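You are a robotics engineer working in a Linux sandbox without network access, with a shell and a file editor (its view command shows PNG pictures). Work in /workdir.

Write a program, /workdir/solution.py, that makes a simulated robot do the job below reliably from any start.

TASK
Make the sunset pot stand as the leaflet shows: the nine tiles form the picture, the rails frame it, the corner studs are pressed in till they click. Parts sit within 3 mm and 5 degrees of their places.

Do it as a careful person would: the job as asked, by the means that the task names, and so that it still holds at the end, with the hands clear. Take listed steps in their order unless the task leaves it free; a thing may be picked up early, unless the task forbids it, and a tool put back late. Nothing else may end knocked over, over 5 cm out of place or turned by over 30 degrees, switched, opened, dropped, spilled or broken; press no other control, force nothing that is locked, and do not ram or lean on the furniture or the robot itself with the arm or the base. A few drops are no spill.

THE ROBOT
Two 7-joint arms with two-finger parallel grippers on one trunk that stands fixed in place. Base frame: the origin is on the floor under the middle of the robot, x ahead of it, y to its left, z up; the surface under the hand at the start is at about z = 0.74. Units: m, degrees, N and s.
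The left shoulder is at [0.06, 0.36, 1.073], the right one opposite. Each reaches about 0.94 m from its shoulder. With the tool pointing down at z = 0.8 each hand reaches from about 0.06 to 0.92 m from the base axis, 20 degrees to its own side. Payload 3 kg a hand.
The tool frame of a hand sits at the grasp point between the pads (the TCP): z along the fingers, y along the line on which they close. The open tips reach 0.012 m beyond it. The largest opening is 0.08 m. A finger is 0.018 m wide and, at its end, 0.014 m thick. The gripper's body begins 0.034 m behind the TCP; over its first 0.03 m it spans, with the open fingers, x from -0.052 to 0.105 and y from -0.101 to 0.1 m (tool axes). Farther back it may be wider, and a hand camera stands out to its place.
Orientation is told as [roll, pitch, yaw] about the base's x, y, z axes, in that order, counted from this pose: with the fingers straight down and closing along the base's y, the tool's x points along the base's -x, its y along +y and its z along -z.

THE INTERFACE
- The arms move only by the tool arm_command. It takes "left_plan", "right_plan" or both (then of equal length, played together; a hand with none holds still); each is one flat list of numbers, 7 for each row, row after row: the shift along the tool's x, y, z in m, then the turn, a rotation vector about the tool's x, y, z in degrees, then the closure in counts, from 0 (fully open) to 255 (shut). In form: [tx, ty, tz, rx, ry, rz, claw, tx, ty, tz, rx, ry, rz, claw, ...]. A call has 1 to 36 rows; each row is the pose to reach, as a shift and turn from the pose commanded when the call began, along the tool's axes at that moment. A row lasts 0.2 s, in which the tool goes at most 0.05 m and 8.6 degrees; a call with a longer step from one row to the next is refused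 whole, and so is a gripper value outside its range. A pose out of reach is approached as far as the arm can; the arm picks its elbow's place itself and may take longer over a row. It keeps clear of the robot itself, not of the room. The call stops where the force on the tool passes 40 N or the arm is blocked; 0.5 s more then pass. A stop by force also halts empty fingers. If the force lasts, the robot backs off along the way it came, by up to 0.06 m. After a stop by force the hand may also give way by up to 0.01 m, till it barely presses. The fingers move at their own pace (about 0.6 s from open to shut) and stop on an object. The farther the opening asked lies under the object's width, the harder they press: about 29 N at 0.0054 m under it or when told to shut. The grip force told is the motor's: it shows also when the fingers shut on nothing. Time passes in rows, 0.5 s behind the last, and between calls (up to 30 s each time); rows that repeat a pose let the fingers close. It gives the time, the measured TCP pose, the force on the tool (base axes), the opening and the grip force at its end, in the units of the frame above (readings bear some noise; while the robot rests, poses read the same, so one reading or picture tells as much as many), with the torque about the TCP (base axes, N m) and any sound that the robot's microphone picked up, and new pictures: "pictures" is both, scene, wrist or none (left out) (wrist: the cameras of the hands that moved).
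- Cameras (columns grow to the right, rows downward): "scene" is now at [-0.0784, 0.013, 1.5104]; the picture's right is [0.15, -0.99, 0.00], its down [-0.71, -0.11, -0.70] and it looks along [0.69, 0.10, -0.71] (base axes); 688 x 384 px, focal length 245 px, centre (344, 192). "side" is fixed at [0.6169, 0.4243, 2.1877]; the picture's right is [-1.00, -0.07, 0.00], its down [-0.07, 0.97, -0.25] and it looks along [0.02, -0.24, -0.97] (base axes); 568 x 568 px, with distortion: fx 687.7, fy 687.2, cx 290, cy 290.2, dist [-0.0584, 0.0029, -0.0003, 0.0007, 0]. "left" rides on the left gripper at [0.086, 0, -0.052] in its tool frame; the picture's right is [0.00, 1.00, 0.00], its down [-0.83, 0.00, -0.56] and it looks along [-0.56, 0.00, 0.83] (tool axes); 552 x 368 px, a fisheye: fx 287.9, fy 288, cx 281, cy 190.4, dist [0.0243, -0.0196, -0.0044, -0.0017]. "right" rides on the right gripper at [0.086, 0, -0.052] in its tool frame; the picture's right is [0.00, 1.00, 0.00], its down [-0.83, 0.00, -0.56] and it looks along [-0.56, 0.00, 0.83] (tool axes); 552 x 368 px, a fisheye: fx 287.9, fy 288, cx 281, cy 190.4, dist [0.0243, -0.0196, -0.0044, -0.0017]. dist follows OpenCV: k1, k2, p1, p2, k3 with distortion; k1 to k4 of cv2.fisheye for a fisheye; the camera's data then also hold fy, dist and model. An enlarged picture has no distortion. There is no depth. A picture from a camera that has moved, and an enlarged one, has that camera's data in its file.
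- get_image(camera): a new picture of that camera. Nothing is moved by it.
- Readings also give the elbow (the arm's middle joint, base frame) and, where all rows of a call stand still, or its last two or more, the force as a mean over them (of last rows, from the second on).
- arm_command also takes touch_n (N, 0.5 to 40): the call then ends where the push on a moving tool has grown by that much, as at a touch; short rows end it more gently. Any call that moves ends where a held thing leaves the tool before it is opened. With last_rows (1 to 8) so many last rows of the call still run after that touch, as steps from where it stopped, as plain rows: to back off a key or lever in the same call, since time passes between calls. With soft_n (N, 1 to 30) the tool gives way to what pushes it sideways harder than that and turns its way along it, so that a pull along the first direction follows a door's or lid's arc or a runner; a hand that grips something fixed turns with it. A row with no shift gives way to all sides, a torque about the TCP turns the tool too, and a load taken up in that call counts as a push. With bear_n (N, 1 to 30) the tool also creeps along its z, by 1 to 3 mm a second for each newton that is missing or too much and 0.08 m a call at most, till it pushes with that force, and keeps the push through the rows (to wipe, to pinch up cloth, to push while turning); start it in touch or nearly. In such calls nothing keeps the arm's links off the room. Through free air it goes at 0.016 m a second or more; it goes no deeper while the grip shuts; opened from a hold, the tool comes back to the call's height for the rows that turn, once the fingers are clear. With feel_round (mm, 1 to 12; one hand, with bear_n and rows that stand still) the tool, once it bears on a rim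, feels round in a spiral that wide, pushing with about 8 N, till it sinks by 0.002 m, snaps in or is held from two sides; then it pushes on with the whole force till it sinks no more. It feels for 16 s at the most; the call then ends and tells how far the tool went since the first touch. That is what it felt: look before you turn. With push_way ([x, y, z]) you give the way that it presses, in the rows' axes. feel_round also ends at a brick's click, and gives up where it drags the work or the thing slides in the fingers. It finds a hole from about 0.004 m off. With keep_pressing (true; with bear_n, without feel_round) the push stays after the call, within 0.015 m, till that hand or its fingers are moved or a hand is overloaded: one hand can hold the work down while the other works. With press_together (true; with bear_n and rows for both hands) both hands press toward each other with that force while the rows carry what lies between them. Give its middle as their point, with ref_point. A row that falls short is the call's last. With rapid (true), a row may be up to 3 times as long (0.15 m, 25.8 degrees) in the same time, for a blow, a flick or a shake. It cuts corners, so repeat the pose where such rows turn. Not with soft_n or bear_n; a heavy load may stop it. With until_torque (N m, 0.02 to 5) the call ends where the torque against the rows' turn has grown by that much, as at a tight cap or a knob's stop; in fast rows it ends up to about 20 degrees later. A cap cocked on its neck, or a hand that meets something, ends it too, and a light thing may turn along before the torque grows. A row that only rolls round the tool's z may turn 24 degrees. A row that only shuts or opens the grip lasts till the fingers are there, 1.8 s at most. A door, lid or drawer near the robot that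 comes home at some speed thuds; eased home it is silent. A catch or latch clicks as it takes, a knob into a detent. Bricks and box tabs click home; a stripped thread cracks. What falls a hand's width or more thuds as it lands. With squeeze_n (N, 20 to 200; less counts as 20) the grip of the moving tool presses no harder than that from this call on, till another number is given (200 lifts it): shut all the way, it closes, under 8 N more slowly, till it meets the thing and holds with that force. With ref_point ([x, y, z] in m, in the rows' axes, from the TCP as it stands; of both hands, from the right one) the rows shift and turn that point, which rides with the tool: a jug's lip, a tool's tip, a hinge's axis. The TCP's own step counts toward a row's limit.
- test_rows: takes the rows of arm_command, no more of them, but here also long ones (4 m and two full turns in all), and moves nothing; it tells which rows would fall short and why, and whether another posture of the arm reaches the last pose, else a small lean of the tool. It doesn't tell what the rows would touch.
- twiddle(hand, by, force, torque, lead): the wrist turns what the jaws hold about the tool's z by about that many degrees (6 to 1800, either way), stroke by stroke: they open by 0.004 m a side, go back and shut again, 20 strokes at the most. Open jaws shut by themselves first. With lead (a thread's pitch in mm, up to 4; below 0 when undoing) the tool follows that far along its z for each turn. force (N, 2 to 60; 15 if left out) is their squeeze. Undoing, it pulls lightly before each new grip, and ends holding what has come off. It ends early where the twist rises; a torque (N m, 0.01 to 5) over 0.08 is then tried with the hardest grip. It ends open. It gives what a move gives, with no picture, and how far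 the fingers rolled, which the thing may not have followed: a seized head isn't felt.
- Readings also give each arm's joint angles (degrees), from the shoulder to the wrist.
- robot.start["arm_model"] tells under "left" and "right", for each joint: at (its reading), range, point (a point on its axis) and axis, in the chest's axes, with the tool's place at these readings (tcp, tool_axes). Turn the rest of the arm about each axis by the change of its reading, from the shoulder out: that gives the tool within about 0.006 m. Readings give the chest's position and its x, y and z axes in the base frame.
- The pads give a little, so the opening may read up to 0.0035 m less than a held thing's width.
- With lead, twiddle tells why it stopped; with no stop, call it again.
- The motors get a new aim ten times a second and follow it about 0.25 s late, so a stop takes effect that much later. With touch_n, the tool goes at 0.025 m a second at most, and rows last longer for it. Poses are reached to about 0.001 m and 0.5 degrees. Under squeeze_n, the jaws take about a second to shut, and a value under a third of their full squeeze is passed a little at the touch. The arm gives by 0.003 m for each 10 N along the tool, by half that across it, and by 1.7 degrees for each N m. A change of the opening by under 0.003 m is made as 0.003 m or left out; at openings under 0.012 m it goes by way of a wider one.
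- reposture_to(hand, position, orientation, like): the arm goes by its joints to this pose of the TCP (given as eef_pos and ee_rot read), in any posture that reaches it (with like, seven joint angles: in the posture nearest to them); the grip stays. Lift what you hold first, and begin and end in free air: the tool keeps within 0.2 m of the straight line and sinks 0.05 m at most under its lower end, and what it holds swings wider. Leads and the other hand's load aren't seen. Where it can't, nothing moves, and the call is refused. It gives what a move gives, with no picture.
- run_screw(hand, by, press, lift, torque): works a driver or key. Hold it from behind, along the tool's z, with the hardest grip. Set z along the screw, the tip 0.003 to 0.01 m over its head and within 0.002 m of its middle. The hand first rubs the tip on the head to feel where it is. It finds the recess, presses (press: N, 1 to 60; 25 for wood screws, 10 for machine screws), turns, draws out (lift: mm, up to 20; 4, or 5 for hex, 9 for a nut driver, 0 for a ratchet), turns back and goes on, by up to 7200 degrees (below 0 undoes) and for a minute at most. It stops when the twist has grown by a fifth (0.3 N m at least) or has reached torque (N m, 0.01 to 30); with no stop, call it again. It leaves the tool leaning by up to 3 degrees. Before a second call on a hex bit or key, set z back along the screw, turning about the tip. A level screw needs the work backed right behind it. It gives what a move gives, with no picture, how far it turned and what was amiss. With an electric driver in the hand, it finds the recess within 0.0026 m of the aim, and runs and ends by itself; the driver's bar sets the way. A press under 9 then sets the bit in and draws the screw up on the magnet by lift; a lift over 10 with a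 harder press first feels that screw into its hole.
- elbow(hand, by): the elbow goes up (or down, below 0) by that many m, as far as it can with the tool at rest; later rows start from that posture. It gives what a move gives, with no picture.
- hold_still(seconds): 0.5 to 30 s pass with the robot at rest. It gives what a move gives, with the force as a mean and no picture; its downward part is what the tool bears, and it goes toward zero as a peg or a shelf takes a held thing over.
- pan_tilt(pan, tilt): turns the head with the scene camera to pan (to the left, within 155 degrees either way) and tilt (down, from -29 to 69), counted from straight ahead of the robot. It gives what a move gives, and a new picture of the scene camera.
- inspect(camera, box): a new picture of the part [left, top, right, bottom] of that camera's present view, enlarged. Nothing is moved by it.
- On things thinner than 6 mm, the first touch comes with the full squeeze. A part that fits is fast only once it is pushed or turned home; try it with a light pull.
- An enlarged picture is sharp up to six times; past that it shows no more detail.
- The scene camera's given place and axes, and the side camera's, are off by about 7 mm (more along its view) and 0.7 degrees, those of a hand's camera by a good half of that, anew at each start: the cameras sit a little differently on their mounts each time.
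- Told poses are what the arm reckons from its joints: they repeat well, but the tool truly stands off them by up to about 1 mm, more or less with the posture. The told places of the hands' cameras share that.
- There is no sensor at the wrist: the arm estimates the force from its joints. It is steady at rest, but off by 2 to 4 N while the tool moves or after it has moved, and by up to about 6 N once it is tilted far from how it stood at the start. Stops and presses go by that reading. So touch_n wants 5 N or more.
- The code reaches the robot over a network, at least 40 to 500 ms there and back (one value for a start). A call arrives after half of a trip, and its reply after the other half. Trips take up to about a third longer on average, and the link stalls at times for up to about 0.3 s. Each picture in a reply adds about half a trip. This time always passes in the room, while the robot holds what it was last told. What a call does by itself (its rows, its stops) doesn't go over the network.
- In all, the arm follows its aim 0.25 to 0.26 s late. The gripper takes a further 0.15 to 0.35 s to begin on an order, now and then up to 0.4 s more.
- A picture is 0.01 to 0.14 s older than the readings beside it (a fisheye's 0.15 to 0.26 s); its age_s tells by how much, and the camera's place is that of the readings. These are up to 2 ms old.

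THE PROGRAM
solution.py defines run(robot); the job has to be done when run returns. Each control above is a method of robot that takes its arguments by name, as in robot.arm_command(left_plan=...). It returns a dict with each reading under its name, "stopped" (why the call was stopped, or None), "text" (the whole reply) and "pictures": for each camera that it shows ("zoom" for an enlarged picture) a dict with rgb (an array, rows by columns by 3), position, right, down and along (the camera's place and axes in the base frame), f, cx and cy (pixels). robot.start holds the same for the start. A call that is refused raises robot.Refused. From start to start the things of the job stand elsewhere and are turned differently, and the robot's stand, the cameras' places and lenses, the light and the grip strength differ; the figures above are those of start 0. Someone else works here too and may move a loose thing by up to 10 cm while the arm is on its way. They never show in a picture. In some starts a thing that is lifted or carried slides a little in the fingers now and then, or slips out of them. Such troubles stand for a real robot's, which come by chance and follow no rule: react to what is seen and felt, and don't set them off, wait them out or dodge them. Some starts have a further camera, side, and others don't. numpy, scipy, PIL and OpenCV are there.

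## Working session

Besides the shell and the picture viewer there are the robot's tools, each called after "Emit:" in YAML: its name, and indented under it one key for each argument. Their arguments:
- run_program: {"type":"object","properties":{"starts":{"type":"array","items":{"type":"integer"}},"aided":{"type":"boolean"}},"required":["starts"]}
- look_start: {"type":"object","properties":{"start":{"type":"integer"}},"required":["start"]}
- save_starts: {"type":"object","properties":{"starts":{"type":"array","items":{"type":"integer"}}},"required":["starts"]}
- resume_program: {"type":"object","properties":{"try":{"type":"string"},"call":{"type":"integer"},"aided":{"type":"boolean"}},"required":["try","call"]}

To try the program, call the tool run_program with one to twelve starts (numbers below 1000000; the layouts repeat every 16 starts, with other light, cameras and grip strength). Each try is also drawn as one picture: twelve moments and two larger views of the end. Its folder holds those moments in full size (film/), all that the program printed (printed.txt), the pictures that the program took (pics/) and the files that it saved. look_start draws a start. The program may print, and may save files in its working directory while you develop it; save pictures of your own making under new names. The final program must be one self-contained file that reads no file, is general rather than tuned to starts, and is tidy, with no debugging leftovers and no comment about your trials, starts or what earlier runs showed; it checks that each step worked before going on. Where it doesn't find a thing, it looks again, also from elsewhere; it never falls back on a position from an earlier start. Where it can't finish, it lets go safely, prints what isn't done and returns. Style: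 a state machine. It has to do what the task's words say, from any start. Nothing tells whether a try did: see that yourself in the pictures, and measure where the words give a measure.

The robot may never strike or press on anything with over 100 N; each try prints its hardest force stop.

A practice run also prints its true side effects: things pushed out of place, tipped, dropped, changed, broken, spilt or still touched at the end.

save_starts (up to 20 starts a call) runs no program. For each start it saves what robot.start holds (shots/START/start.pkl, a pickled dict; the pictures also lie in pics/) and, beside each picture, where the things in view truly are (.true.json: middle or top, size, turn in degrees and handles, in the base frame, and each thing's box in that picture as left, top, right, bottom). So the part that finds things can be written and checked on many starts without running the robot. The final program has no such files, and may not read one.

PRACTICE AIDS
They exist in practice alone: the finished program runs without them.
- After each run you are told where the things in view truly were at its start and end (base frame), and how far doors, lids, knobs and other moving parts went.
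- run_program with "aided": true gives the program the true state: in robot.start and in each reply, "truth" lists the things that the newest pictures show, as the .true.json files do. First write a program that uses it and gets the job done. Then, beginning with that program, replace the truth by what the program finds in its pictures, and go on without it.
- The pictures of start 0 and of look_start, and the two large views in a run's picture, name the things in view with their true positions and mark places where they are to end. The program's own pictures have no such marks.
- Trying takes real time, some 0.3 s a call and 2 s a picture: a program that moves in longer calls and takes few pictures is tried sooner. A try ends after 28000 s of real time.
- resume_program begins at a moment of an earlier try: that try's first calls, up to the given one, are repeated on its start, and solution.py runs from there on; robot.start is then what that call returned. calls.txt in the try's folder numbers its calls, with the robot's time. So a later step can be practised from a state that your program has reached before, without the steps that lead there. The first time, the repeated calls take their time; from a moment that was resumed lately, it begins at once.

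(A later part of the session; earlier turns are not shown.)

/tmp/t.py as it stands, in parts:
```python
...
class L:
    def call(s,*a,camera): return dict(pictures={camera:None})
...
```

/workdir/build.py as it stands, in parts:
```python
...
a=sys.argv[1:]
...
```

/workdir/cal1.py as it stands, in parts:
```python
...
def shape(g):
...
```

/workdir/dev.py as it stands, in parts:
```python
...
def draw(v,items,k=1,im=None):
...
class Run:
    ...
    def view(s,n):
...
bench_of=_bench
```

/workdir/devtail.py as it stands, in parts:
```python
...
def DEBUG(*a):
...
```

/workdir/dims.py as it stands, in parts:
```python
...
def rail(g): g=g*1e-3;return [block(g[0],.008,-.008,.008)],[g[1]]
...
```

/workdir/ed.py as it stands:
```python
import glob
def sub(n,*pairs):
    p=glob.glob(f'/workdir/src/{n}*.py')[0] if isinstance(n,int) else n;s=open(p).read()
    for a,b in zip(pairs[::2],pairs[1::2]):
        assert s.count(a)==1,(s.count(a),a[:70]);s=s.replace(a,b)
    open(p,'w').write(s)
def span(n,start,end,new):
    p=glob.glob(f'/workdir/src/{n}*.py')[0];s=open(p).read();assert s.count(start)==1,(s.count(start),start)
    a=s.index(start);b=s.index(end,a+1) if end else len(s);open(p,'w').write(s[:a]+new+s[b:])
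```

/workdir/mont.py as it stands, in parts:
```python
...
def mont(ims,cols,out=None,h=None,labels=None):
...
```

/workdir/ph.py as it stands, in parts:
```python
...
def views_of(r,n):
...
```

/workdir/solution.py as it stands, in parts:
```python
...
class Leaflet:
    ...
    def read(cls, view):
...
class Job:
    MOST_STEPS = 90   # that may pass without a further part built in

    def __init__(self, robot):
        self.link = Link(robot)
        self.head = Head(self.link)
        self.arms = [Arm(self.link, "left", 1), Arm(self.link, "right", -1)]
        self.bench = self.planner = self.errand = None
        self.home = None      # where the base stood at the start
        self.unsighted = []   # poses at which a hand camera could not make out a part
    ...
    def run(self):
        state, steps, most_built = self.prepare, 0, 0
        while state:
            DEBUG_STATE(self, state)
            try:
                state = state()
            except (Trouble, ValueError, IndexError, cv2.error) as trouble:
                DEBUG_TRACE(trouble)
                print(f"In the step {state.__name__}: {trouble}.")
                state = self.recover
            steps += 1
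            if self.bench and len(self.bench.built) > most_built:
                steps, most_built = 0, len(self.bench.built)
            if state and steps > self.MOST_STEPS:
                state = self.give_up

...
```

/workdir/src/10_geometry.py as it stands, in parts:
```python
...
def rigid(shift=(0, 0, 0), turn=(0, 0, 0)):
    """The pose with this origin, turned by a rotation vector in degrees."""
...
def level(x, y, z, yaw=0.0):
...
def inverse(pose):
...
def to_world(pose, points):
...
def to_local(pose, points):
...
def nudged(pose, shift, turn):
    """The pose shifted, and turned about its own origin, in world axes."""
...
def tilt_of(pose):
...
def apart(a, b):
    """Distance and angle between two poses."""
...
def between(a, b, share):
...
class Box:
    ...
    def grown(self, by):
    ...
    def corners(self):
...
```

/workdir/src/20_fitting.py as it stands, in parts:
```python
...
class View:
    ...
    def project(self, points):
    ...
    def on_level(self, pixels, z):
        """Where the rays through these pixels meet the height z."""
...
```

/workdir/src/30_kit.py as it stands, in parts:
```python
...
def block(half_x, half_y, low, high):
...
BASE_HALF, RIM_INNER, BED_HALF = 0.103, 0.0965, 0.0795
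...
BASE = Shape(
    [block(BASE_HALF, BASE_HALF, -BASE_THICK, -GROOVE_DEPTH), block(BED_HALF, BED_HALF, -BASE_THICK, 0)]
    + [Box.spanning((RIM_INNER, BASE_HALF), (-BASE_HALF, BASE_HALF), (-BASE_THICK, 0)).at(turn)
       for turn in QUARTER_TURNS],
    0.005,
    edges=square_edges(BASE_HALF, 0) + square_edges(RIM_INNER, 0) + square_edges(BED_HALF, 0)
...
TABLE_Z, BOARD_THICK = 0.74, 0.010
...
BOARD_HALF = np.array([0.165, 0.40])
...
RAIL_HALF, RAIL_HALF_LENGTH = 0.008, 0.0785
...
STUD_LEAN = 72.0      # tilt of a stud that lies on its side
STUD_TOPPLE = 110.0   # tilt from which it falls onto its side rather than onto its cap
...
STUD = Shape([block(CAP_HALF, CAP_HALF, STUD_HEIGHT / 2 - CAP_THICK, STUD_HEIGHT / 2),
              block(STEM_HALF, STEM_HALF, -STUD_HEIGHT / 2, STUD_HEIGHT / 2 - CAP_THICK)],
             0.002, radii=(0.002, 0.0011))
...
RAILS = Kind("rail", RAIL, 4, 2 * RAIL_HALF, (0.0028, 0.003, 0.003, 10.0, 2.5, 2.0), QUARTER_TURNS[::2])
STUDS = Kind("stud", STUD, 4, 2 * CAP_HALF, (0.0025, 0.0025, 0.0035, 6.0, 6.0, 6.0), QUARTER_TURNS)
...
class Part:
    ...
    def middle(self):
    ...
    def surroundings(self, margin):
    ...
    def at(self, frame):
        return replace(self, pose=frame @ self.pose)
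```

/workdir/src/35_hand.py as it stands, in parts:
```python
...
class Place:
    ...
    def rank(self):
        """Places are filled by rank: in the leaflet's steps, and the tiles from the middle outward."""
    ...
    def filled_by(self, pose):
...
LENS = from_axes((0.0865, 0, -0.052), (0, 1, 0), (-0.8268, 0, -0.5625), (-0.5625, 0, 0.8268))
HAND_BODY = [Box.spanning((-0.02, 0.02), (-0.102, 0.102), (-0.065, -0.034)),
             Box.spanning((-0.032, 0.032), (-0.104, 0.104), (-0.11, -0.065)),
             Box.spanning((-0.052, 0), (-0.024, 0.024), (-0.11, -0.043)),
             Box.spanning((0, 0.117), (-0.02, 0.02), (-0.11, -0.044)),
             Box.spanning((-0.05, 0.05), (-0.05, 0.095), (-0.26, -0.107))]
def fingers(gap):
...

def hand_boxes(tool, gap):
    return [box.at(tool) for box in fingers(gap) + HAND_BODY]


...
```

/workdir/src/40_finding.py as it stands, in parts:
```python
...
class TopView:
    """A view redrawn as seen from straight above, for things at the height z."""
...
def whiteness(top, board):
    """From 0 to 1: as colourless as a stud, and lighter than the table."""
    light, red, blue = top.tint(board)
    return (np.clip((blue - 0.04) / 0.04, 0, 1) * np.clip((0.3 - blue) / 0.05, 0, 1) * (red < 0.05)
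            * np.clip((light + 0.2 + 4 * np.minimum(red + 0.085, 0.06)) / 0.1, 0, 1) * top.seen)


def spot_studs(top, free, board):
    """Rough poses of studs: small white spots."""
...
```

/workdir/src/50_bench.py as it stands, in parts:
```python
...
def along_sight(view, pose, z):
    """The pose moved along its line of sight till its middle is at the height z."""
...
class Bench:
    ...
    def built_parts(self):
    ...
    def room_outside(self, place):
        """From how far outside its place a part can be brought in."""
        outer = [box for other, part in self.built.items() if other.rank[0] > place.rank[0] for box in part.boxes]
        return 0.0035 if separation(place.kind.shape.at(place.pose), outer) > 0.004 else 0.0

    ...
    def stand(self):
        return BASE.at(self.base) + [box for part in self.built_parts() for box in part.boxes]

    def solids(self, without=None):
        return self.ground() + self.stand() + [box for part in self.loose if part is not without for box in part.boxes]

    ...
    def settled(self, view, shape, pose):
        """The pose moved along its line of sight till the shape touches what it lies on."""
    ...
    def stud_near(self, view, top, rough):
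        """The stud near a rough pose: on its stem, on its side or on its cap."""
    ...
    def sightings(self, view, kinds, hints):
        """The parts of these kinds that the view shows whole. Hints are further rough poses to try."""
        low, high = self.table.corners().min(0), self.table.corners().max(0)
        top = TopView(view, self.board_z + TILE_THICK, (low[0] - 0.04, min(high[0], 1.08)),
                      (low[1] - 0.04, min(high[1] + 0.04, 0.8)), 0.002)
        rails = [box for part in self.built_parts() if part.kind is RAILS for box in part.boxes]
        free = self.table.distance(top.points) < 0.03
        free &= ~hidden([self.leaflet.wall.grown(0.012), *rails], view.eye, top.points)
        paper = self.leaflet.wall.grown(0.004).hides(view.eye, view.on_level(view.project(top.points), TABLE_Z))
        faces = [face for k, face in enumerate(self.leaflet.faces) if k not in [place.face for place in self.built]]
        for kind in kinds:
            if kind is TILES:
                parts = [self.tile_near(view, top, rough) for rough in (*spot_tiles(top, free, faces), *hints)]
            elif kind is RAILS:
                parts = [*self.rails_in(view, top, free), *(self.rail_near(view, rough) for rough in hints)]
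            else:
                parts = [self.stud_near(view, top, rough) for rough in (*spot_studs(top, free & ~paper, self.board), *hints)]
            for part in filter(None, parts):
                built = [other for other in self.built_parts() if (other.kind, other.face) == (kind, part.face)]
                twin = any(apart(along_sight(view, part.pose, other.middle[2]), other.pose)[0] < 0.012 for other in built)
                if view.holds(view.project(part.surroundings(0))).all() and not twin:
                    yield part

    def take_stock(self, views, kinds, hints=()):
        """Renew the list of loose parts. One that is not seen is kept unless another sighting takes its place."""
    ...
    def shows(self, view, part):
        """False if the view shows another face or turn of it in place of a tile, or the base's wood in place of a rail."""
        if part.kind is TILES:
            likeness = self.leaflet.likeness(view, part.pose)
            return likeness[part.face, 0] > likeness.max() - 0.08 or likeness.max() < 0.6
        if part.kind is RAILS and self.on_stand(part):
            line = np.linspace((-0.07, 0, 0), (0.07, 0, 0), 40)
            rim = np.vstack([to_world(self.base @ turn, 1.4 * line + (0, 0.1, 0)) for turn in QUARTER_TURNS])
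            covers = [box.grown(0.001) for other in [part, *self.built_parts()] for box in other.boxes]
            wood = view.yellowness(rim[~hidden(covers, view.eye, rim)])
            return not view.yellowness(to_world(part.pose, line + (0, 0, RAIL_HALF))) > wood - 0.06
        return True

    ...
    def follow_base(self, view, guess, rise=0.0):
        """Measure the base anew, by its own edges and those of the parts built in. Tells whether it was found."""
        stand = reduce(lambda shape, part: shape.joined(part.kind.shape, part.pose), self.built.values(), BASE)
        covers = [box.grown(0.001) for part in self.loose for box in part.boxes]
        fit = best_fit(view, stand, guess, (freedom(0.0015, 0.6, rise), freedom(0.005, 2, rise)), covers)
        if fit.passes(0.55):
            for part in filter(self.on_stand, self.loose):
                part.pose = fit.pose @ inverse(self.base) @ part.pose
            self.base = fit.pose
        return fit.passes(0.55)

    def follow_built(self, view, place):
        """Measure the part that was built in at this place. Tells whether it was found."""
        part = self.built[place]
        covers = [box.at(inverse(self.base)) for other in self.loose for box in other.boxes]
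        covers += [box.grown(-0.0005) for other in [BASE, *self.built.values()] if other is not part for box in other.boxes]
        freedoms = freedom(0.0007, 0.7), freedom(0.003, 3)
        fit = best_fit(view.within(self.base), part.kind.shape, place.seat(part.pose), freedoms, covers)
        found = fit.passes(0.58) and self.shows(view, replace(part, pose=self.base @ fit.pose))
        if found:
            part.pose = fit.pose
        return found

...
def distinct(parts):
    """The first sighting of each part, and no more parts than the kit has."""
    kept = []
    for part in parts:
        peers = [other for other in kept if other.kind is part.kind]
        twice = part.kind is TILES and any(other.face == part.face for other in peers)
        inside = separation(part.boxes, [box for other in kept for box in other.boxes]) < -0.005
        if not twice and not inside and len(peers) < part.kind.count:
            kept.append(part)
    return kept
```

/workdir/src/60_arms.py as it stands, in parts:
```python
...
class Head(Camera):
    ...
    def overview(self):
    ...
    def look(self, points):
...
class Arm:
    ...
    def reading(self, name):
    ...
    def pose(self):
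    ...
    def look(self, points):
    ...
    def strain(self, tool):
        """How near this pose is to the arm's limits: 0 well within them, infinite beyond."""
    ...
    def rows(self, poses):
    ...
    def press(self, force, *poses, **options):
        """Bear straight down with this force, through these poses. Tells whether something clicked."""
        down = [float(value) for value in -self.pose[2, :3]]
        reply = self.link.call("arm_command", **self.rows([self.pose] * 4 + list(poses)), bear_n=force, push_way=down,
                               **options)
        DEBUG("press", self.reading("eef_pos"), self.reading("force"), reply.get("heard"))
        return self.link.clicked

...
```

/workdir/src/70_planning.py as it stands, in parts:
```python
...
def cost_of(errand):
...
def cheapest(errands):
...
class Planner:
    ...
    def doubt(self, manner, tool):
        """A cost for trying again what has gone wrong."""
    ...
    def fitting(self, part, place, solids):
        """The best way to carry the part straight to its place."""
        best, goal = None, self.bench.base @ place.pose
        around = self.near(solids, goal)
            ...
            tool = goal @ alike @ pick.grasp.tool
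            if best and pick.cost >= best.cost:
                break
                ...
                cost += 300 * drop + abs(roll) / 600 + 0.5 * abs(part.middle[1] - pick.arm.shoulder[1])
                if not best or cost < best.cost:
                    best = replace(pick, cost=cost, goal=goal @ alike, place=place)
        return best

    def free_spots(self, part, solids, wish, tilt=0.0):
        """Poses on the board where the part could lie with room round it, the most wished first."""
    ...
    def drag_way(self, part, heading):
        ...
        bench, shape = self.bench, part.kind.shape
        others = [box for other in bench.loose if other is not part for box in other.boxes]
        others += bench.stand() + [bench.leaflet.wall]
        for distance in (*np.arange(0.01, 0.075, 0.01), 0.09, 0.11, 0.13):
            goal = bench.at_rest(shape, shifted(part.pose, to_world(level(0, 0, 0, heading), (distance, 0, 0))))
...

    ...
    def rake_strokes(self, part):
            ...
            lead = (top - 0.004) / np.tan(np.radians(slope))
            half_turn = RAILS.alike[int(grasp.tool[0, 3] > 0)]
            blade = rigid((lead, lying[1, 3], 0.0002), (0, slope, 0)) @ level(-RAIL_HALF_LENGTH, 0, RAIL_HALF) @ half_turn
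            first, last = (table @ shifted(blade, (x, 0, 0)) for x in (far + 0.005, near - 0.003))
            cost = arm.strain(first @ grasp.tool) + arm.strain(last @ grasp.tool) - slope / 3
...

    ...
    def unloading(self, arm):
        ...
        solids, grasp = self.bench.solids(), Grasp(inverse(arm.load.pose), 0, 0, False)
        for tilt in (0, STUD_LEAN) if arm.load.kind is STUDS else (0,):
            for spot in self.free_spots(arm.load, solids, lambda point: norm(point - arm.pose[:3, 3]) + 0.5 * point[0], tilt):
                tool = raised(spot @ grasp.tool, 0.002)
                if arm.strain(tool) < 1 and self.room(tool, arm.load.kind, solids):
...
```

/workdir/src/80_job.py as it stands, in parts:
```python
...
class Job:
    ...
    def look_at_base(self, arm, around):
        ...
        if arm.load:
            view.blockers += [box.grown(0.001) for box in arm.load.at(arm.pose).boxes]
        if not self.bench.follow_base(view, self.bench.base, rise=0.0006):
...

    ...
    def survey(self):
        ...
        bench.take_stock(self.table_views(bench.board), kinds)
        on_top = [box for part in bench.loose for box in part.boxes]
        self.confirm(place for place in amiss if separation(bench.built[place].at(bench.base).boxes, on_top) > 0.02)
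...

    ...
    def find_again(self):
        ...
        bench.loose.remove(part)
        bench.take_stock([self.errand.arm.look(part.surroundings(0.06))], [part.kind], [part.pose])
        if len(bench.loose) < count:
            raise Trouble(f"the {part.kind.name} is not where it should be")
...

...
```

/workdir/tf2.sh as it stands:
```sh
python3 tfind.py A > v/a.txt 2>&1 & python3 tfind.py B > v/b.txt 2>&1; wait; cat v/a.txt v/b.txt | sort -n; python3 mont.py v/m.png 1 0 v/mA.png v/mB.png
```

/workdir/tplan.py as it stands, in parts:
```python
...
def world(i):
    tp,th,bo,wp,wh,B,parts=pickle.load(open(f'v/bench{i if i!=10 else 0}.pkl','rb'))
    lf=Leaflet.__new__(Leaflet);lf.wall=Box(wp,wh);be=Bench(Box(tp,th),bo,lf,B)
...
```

View /workdir/v/m.png

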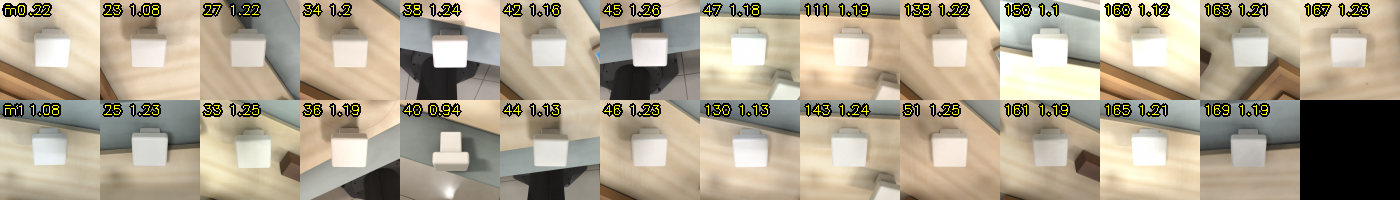

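```bash
cd /workdir && grep -B3 "stud is not where" runs/020_start51/out.txt | cut -c1-170; python3 - <<'E'
from ph import *
ims=[]
for name,n,n0 in (('023_start163',523,0),('023_start163',533,0),('024_start161',659,581)):
    r=Run(name);r.states={k-n0:s for k,s in r.states.items()};n-=n0;b=bench_of(r.states[n])
    k,c,v=views_of(r,n)[0]
    tool=nudged(v.told@inverse(LENS),0,r.states[n]['skews'][c=='right']);tool[:3,3]=next(l[2][c+'_eef_pos'] for l in r.log[k::-1] if c+'_eef_pos' in l[2]);v.pose=tool@LENS@r.states[n]['mounts'][1+(c=='right')];v.blockers=[x.grown(.001).at(tool) for x in fingers(.08)]
    top=TopView(v,.76,(.48,1.05),(-.55,.8),.002)
    print([(p[:3,3]*1000).round() for p in spot_studs(top,top.seen,b.board)],[((p.middle*1000).round(),round(p.quality,2)) for p in b.sightings(v,[STUDS],())])
    ims.append(draw(v,[(STUD,p.pose) for p in b.loose]))
mont(ims,3,'/workdir/v/m.png',h=330)
E
```

```text
[array([932., -64., 760.]), array([ 932., -114.,  760.]), array([814., -80., 760.]), array([ 796., -256.,  760.]), array([1024., -308.,  760.]), array([1018., -206.,  760.]), array([ 942., -260.,  760.]), array([ 938., -298.,  760.]), array([ 826., -104.,  760.]), array([ 814., -236.,  760.]), array([ 810., -126.,  760.]), array([ 822., -150.,  760.])] []
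[array([932., -60., 760.]), array([ 932., -116.,  760.]), array([812., -78., 760.]), array([ 796., -256.,  760.]), array([1018., -212.,  760.]), array([1024., -306.,  760.]), array([934., -86., 760.]), array([ 942., -266.,  760.]), array([ 942., -296.,  760.]), array([ 826., -100.,  760.]), array([ 814., -236.,  760.]), array([808., -52., 760.])] []
[array([816., 382., 760.])] []
```

View /workdir/v/m.png

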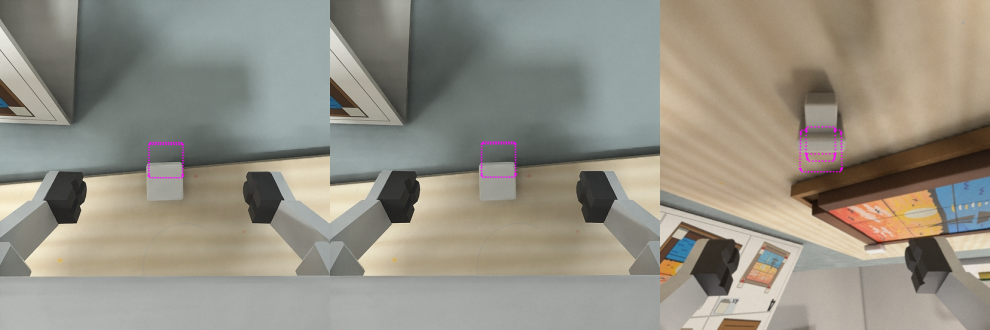

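```bash
cd /workdir && python3 - <<'E'
from ed import *
sub(40,"np.clip((light + 0.2 + 4 * np.minimum(red + 0.085, 0.06)) / 0.1, 0, 1)","np.clip((light + 0.32 + 6 * np.minimum(red + 0.085, 0.04)) / 0.1, 0, 1)")
sub(80,'''        bench.take_stock([self.errand.arm.look(part.surroundings(0.06))], [part.kind], [part.pose])
''','''        heights = part.middle[2] + np.array([0, BOARD_THICK, -BOARD_THICK])
        hints = [along_sight(self.head.overview(), part.pose, z) for z in heights]
        bench.take_stock([self.errand.arm.look(part.surroundings(0.06))], [part.kind], hints)
''')
E
python3 surveys.py >/dev/null; bash tf2.sh | awk '{ if ($0 !~ /\[9, 4, 4\]/ || $0 ~ /stud|tile|rail/ || $7+0<0.88) print}' | cut -c1-150
```

```text
1 [9, 4, 3] [1.57, 0.72, 1.06] [-0.22 -0.46] 0.62 1.3mm 18s ['corner stud[0.552, -0.1] e110 y-39 t-72', 0.88]
23 [9, 4, 4] [1.6, 0.6, 1.02] [-0.22 -0.46] 0.62 0.8mm 17s ['shore tile[0.814, 0.518] e2 y4 t-2', 0.86]
36 [9, 4, 4] [1.58, 0.66, 0.96] [-0.22 -0.46] 0.62 2.3mm 19s ['sail tile[0.655, 0.528] e3 y0 t0', 0.93]
130 [9, 4, 2] [1.56, 0.73, 0.97] [-0.23 -0.47] 0.64 1.0mm 16s ['corner stud[0.616, -0.142] e153 y24 t0', 'corner stud[0.589, 0.015] e309 y-44 t0', 0.8
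```

```bash
cd /workdir && python3 - <<'E'
from ed import *
sub(80,"MOST_STEPS = 90 ","MOST_STEPS = 120 ","except (Trouble, ValueError, IndexError, cv2.error) as trouble:","except Exception as trouble:   # a picture that makes no sense is trouble, too")
E
python3 build.py final; awk 'length>120{print FILENAME":"FNR": "length}' src/*.py | grep -v DEBUG | tr '\n' ' '; python3 -m pyflakes solution.py 2>&1 | head; python3 - <<'E'
import ast,re,collections
s=open('/workdir/solution.py').read();t=ast.parse(s);c=collections.Counter(re.findall(r'[A-Za-z_]\w*',s))
names=set()
for n in ast.walk(t):
    if isinstance(n,(ast.FunctionDef,ast.ClassDef)): names.add(n.name)
    if isinstance(n,ast.Name) and isinstance(n.ctx,ast.Store): names.add(n.id)
    if isinstance(n,ast.Attribute) and isinstance(n.ctx,ast.Store): names.add(n.attr)
    if isinstance(n,ast.alias): names.add(n.asname or n.name)
print('\nunused',[n for n in names if c[n]<2])
for f in ast.walk(t):
    if isinstance(f,ast.FunctionDef):
        st={n.id for n in ast.walk(f) if isinstance(n,ast.Name) and isinstance(n.ctx,ast.Store)}|{a.arg for a in f.args.args};ld={n.id for n in ast.walk(f) if isinstance(n,ast.Name) and isinstance(n.ctx,ast.Load)}
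        if st-ld-{'_','self'}: print(f.name,st-ld-{'_','self'})
E
```

```text
2288 lines
src/40_finding.py:111: 121 src/50_bench.py:127: 121 src/50_bench.py:175: 121 src/50_bench.py:209: 125 src/50_bench.py:212: 122 src/50_bench.py:224: 123 src/50_bench.py:263: 124 src/50_bench.py:273: 126 src/60_arms.py:119: 121 src/65_calibration.py:53: 131 src/70_planning.py:59: 121 src/70_planning.py:152: 127 src/70_planning.py:201: 122 src/70_planning.py:261: 122 src/70_planning.py:287: 122 src/70_planning.py:303: 124 src/70_planning.py:374: 126 src/80_job.py:196: 121 src/80_job.py:199: 124 src/80_job.py:393: 141 
python3.13: No module named pyflakes

unused ['__str__']
press {'reply'}
```

```bash
cd /workdir && awk 'length>120 && !/DEBUG/{print substr(FILENAME,5,2)":"$0}' src/*.py
```

```text
40:    wood, dark = np.float32(top.seen & (blue < -0.15) & (red > 0.08)), np.float32(top.seen & (light < -0.25) & (red > 0))
50:        return [replace(fit, pose=self.settled(view, shape, fit.pose)) if tilt_of(fit.pose) > 1 else fit for fit in fits]
50:                cells = (view.on_level(view.project(box.grown(-0.001).corners()), spot[2]) - top.points[0, 0]) / top.cell
50:                parts = [self.stud_near(view, top, rough) for rough in (*spot_studs(top, free & ~paper, self.board), *hints)]
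50:                twin = any(apart(along_sight(view, part.pose, other.middle[2]), other.pose)[0] < 0.012 for other in built)
50:        """False if the view shows another face or turn of it in place of a tile, or the base's wood in place of a rail."""
50:        covers += [box.grown(-0.0005) for other in [BASE, *self.built.values()] if other is not part for box in other.boxes]
50:        return [place for place in places if not (self.follow_built(view, place) and place.filled_by(self.built[place].pose))]
60:        fold = np.arccos(min((self.FOREARM ** 2 + stretch ** 2 - self.UPPER_ARM ** 2) / (2 * self.FOREARM * stretch), 1))
70:    stroke: tuple = None    # of a swing, the tool's last pose and opening; of a carried rail, where it rakes from and to
70:                on_board = (abs(to_local(self.bench.board, to_world(pose, part.kind.shape.corners)))[:, :2] < BOARD_HALF).all()
70:            if cost < (best.cost if best else np.inf) and separation([box.at(tool) for box in HAND_BODY], solids) > 0.012:
70:            cost = arm.strain(first) + arm.strain(last) + self.doubt("swing", first) + (abs(skew) - 20 * abs(swing)) / 100
70:            blade = rigid((lead, lying[1, 3], 0.0002), (0, slope, 0)) @ level(-RAIL_HALF_LENGTH, 0, RAIL_HALF) @ half_turn
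70:            return cheapest(replace(pick, cost=pick.cost + cost, goal=rail.pose, stroke=ends) for pick, cost, ends in picks)
70:            for spot in self.free_spots(arm.load, solids, lambda point: norm(point - arm.pose[:3, 3]) + 0.5 * point[0], tilt):
80:        at_site = apart(bench.base, self.site)[0] < 0.015 or (bench.built and bench.base[0, 3] < self.site[0, 3] + 0.015)
80:        swept = [block(*np.add(BASE_HALF, margins), -0.03, 0.03).at(between(bench.base, site, share)) for share in (0.5, 1)]
```

```bash
cd /workdir && cp -r src src_024 && python3 - <<'E'
from ed import *
import re
sub(30,'''        return replace(self, pose=frame @ self.pose)
''','''        return replace(self, pose=frame @ self.pose)


def boxes_of(parts, margin=0.0, without=None):
    return [box.grown(margin) for part in parts if part is not without for box in part.boxes]
''')
sub(35,'''def hand_boxes(tool, gap):
''','''def body_boxes(tool):
    return [box.at(tool) for box in HAND_BODY]


def hand_boxes(tool, gap):
''')
sub(40,'''    wood, dark = np.float32(top.seen & (blue < -0.15) & (red > 0.08)), np.float32(top.seen & (light < -0.25) & (red > 0))
''','''    wood = np.float32(top.seen & (blue < -0.15) & (red > 0.08))
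    dark = np.float32(top.seen & (light < -0.25) & (red > 0))
''')
sub(50,'''        return [replace(fit, pose=self.settled(view, shape, fit.pose)) if tilt_of(fit.pose) > 1 else fit for fit in fits]
''','''        for fit in fits:
            if tilt_of(fit.pose) > 1:
                fit.pose = self.settled(view, shape, fit.pose)
        return fits
''','''                cells = (view.on_level(view.project(box.grown(-0.001).corners()), spot[2]) - top.points[0, 0]) / top.cell
''','''                corners = view.on_level(view.project(box.grown(-0.001).corners()), spot[2])
                cells = (corners - top.points[0, 0]) / top.cell
''','''                parts = [self.stud_near(view, top, rough) for rough in (*spot_studs(top, free & ~paper, self.board), *hints)]
''','''                spots = spot_studs(top, free & ~paper, self.board)
                parts = [self.stud_near(view, top, rough) for rough in (*spots, *hints)]
''','''                built = [other for other in self.built_parts() if (other.kind, other.face) == (kind, part.face)]
                twin = any(apart(along_sight(view, part.pose, other.middle[2]), other.pose)[0] < 0.012 for other in built)
''','''                built = [other.pose for other in self.built_parts() if (other.kind, other.face) == (kind, part.face)]
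                twin = any(apart(along_sight(view, part.pose, pose[2, 3]), pose)[0] < 0.012 for pose in built)
''','''"""False if the view shows another face or turn of it in place of a tile, or the base's wood in place of a rail."""''',
'''"""False if the view shows another face or turn in place of a tile, or the base's wood in place of a rail."""''',
'''        covers = [box.at(inverse(self.base)) for other in self.loose for box in other.boxes]
        covers += [box.grown(-0.0005) for other in [BASE, *self.built.values()] if other is not part for box in other.boxes]
''','''        covers = boxes_of(other.at(inverse(self.base)) for other in self.loose)
        covers += boxes_of([BASE, *self.built.values()], -0.0005, without=part)
''','''        return [place for place in places if not (self.follow_built(view, place) and place.filled_by(self.built[place].pose))]
''','''        return [place for place in places
                if not self.follow_built(view, place) or not place.filled_by(self.built[place].pose)]
''',
"[box for part in self.built_parts() for box in part.boxes]","boxes_of(self.built_parts())",
"[box for part in self.loose if part is not without for box in part.boxes]","boxes_of(self.loose, without=without)",
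"[box for other, part in self.built.items() if other.rank[0] > place.rank[0] for box in part.boxes]","boxes_of(part for other, part in self.built.items() if other.rank[0] > place.rank[0])",
"[box for part in self.built_parts() if part.kind is RAILS for box in part.boxes]","boxes_of(part for part in self.built_parts() if part.kind is RAILS)",
"[box.grown(0.001) for other in [part, *self.built_parts()] for box in other.boxes]","boxes_of([part, *self.built_parts()], 0.001)",
"[box.grown(0.001) for part in self.loose for box in part.boxes]","boxes_of(self.loose, 0.001)",
"[box for other in kept for box in other.boxes]","boxes_of(kept)")
sub(60,'''        fold = np.arccos(min((self.FOREARM ** 2 + stretch ** 2 - self.UPPER_ARM ** 2) / (2 * self.FOREARM * stretch), 1))
        forearm_dip = np.degrees(fold - np.arcsin(wrist[2] / stretch)) + 12
''','''        cosine = (self.FOREARM ** 2 + stretch ** 2 - self.UPPER_ARM ** 2) / (2 * self.FOREARM * stretch)
        forearm_dip = np.degrees(np.arccos(min(cosine, 1)) - np.arcsin(wrist[2] / stretch)) + 12
''','''        reply = self.link.call("arm_command", **self.rows([self.pose] * 4 + list(poses)), bear_n=force, push_way=down,
                               **options)
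        DEBUG("press", self.reading("eef_pos"), self.reading("force"), reply.get("heard"))
''','''        rows = self.rows([self.pose] * 4 + list(poses))
        self.link.call("arm_command", **rows, bear_n=force, push_way=down, **options)
        DEBUG("press", self.reading("eef_pos"), self.reading("force"))
''')
p='/workdir/src/70_planning.py';s=open(p).read().replace("[box.at(tool) for box in HAND_BODY]","body_boxes(tool)").replace("(best.cost if best else np.inf)","cost_of(best)");open(p,'w').write(s)
sub(70,"# of a swing, the tool's last pose and opening; of a carried rail, where it rakes from and to","# a swing's last tool pose and opening, or the poses between which a carried rail rakes",
'''                on_board = (abs(to_local(self.bench.board, to_world(pose, part.kind.shape.corners)))[:, :2] < BOARD_HALF).all()
                if on_board and separation''','''                corners = to_local(self.bench.board, to_world(pose, part.kind.shape.corners))
                if (abs(corners[:, :2]) < BOARD_HALF).all() and separation''',
'''            cost = arm.strain(first) + arm.strain(last) + self.doubt("swing", first) + (abs(skew) - 20 * abs(swing)) / 100
''','''            cost = arm.strain(first) + arm.strain(last) + self.doubt("swing", first) + abs(skew) / 100 - abs(swing) / 5
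''','''            half_turn = RAILS.alike[int(grasp.tool[0, 3] > 0)]
            blade = rigid((lead, lying[1, 3], 0.0002), (0, slope, 0)) @ level(-RAIL_HALF_LENGTH, 0, RAIL_HALF) @ half_turn
''','''            from_end = level(-RAIL_HALF_LENGTH, 0, RAIL_HALF, 180 * (grasp.tool[0, 3] > 0))
            blade = rigid((lead, lying[1, 3], 0.0002), (0, slope, 0)) @ from_end
''','''            return cheapest(replace(pick, cost=pick.cost + cost, goal=rail.pose, stroke=ends) for pick, cost, ends in picks)
''','''            return cheapest(replace(pick, cost=pick.cost + cost, goal=rail.pose, stroke=ends)
                            for pick, cost, ends in picks)
''','''        for tilt in (0, STUD_LEAN) if arm.load.kind is STUDS else (0,):
            for spot in self.free_spots(arm.load, solids, lambda point: norm(point - arm.pose[:3, 3]) + 0.5 * point[0], tilt):
''','''        here = arm.pose[:3, 3]
        for tilt in (0, STUD_LEAN, STUD_TOPPLE) if arm.load.kind is STUDS else (0,):
            for spot in self.free_spots(arm.load, solids, lambda point: norm(point - here) + 0.5 * point[0], tilt):
''','''        others = [box for other in bench.loose if other is not part for box in other.boxes]
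        others += bench.stand() + [bench.leaflet.wall]
''','''        others = boxes_of(bench.loose, without=part) + bench.stand() + [bench.leaflet.wall]
''',"if best and pick.cost >= best.cost:","if pick.cost >= cost_of(best):","if not best or cost < best.cost:","if cost < cost_of(best):")
sub(80,"[box.grown(0.001) for box in arm.load.at(arm.pose).boxes]","boxes_of([arm.load.at(arm.pose)], 0.001)",
"[box for part in bench.loose for box in part.boxes]","boxes_of(bench.loose)",
'''        at_site = apart(bench.base, self.site)[0] < 0.015 or (bench.built and bench.base[0, 3] < self.site[0, 3] + 0.015)
        site = bench.base if at_site else self.site
        margins = (0.002, 0.002) if at_site else (0.012, 0.02)
        swept = [block(*np.add(BASE_HALF, margins), -0.03, 0.03).at(between(bench.base, site, share)) for share in (0.5, 1)]
''','''        way = bench.base[:3, 3] - self.site[:3, 3]
        at_site = (way[0] if bench.built else norm(way)) < 0.015
        site = bench.base if at_site else self.site
        footprint = block(*np.add(BASE_HALF, (0.002, 0.002) if at_site else (0.012, 0.02)), -0.03, 0.03)
        swept = [footprint.at(between(bench.base, site, share)) for share in (0.5, 1)]
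''')
E
awk 'length>120 && !/DEBUG/{print substr(FILENAME,5,2)":"$0}' src/*.py; python3 build.py final; (python3 tplan.py 0 1 2 3 4 5 6 7 > v/a.txt 2>&1 & python3 tplan.py 8 9 10 11 12 13 14 15 > v/b.txt 2>&1; wait); cat v/a.txt v/b.txt | cut -c1-220
```

```text
2305 lines
0 14s 3s s:l0/13/0.0> r:r0/13/0.0> t:l0/8/0.1> t:l24/8/2.0> r:r0/13/3.0> s:r48/13/1.8>
1 27s 18s s:r0/13/0.0> r:l0/13/0.0> t:l12/4/3.5 t:l24/8/3.5> r:r0/13/1.9> s:l36/13/3.9>
2 10s 5s s:r0/13/0.0> s:r0/13/0.1> t~l32/0/2.2>
3 26s 18s s:l0/13/0.0> t:l0/8/0.1> t:l12/4/3.4 t~l32/0/3.1> r:r0/13/2.9> s:r36/13/3.5>
4 15s 5s t:r0/8/0.1> r:l0/4/0.7> t~l20/0/2.5> r:r0/13/1.9>
5 17s 7s s:l0/13/0.1> r:r0/13/0.1> t:l0/8/0.0> t:l0/8/0.0> t~l32/0/3.8> t:l12/4/4.0
6 15s 3s r:r12/13/0.2> t:l24/8/2.2> t:l0/8/0.0> t:r0/8/0.2> t:l0/8/0.1> s:l0/13/0.1>
7 34s 18s t:l0/8/0.0> t:l0/8/0.2> t~l32/0/3.7> t:l24/8/3.2> r:r0/13/2.5> r:r0/13/3.3> s:l36/13/4.6>
8 17s 5s t:l0/8/0.1> s:l48/13/2.0> t~l32/0/3.3> t~l32/0/2.6> r:r0/13/2.9>
9 33s 17s t:l0/8/0.0> t:l5/8/0.3> s:r0/13/0.0> t:l0/4/3.5 t~l32/0/3.2> t:l24/8/3.4> r:r0/13/4.0> s:l48/13/2.1>
10 10s 3s s:l0/13/0.0> t:l0/8/0.1> t:r15/8/0.1> t:l0/8/0.1> FAIL no way is open to fit the middle tile[(array([0.802, 0.358, 0.755]), 0), (array([0.607, 0.245, 0.755]), 0), (array([0.885, 0.175, 0.755]), 0), (array([ 0.6
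11 19s 6s s:l0/13/0.2> t:r0/8/0.1> t:r0/8/0.1> t:r0/4/3.7 r~r44/0/2.8> r*r45/6/-3.6> r*r45/6/-4.0> r:r46/4/11.3>
12 34s 20s t:l0/8/0.1> t:l12/8/2.8> t~l20/0/2.5> r:r0/13/2.9>
13 11s 4s r:r0/13/0.0> t:l0/8/0.0> r:r0/13/2.1>
14 8s 2s s:l0/13/0.0> t:l0/8/0.1> r:r0/13/3.9>
15 17s 4s s:r0/13/0.0> s:l0/13/0.1> t:l0/8/0.1> t~l32/0/3.8> t:l24/8/1.3> t:l24/8/1.4> r:r12/13/2.1>
```

```bash
cd /workdir && sed -i 's/{i if i!=10 else 0}/{i}/' tplan.py && python3 tplan.py 10 && python3 build.py && python3 smoke.py 023_start169 | tail -1; grep -c Traceback /tmp/sm/out.txt; python3 build.py final; grep -c DEBUG solution.py
```

```text
10 10s 3s s:r0/13/0.0> t:l15/8/0.2> t:l24/8/4.2>
2377 lines
calls 250 of 545
0
2305 lines
0
```

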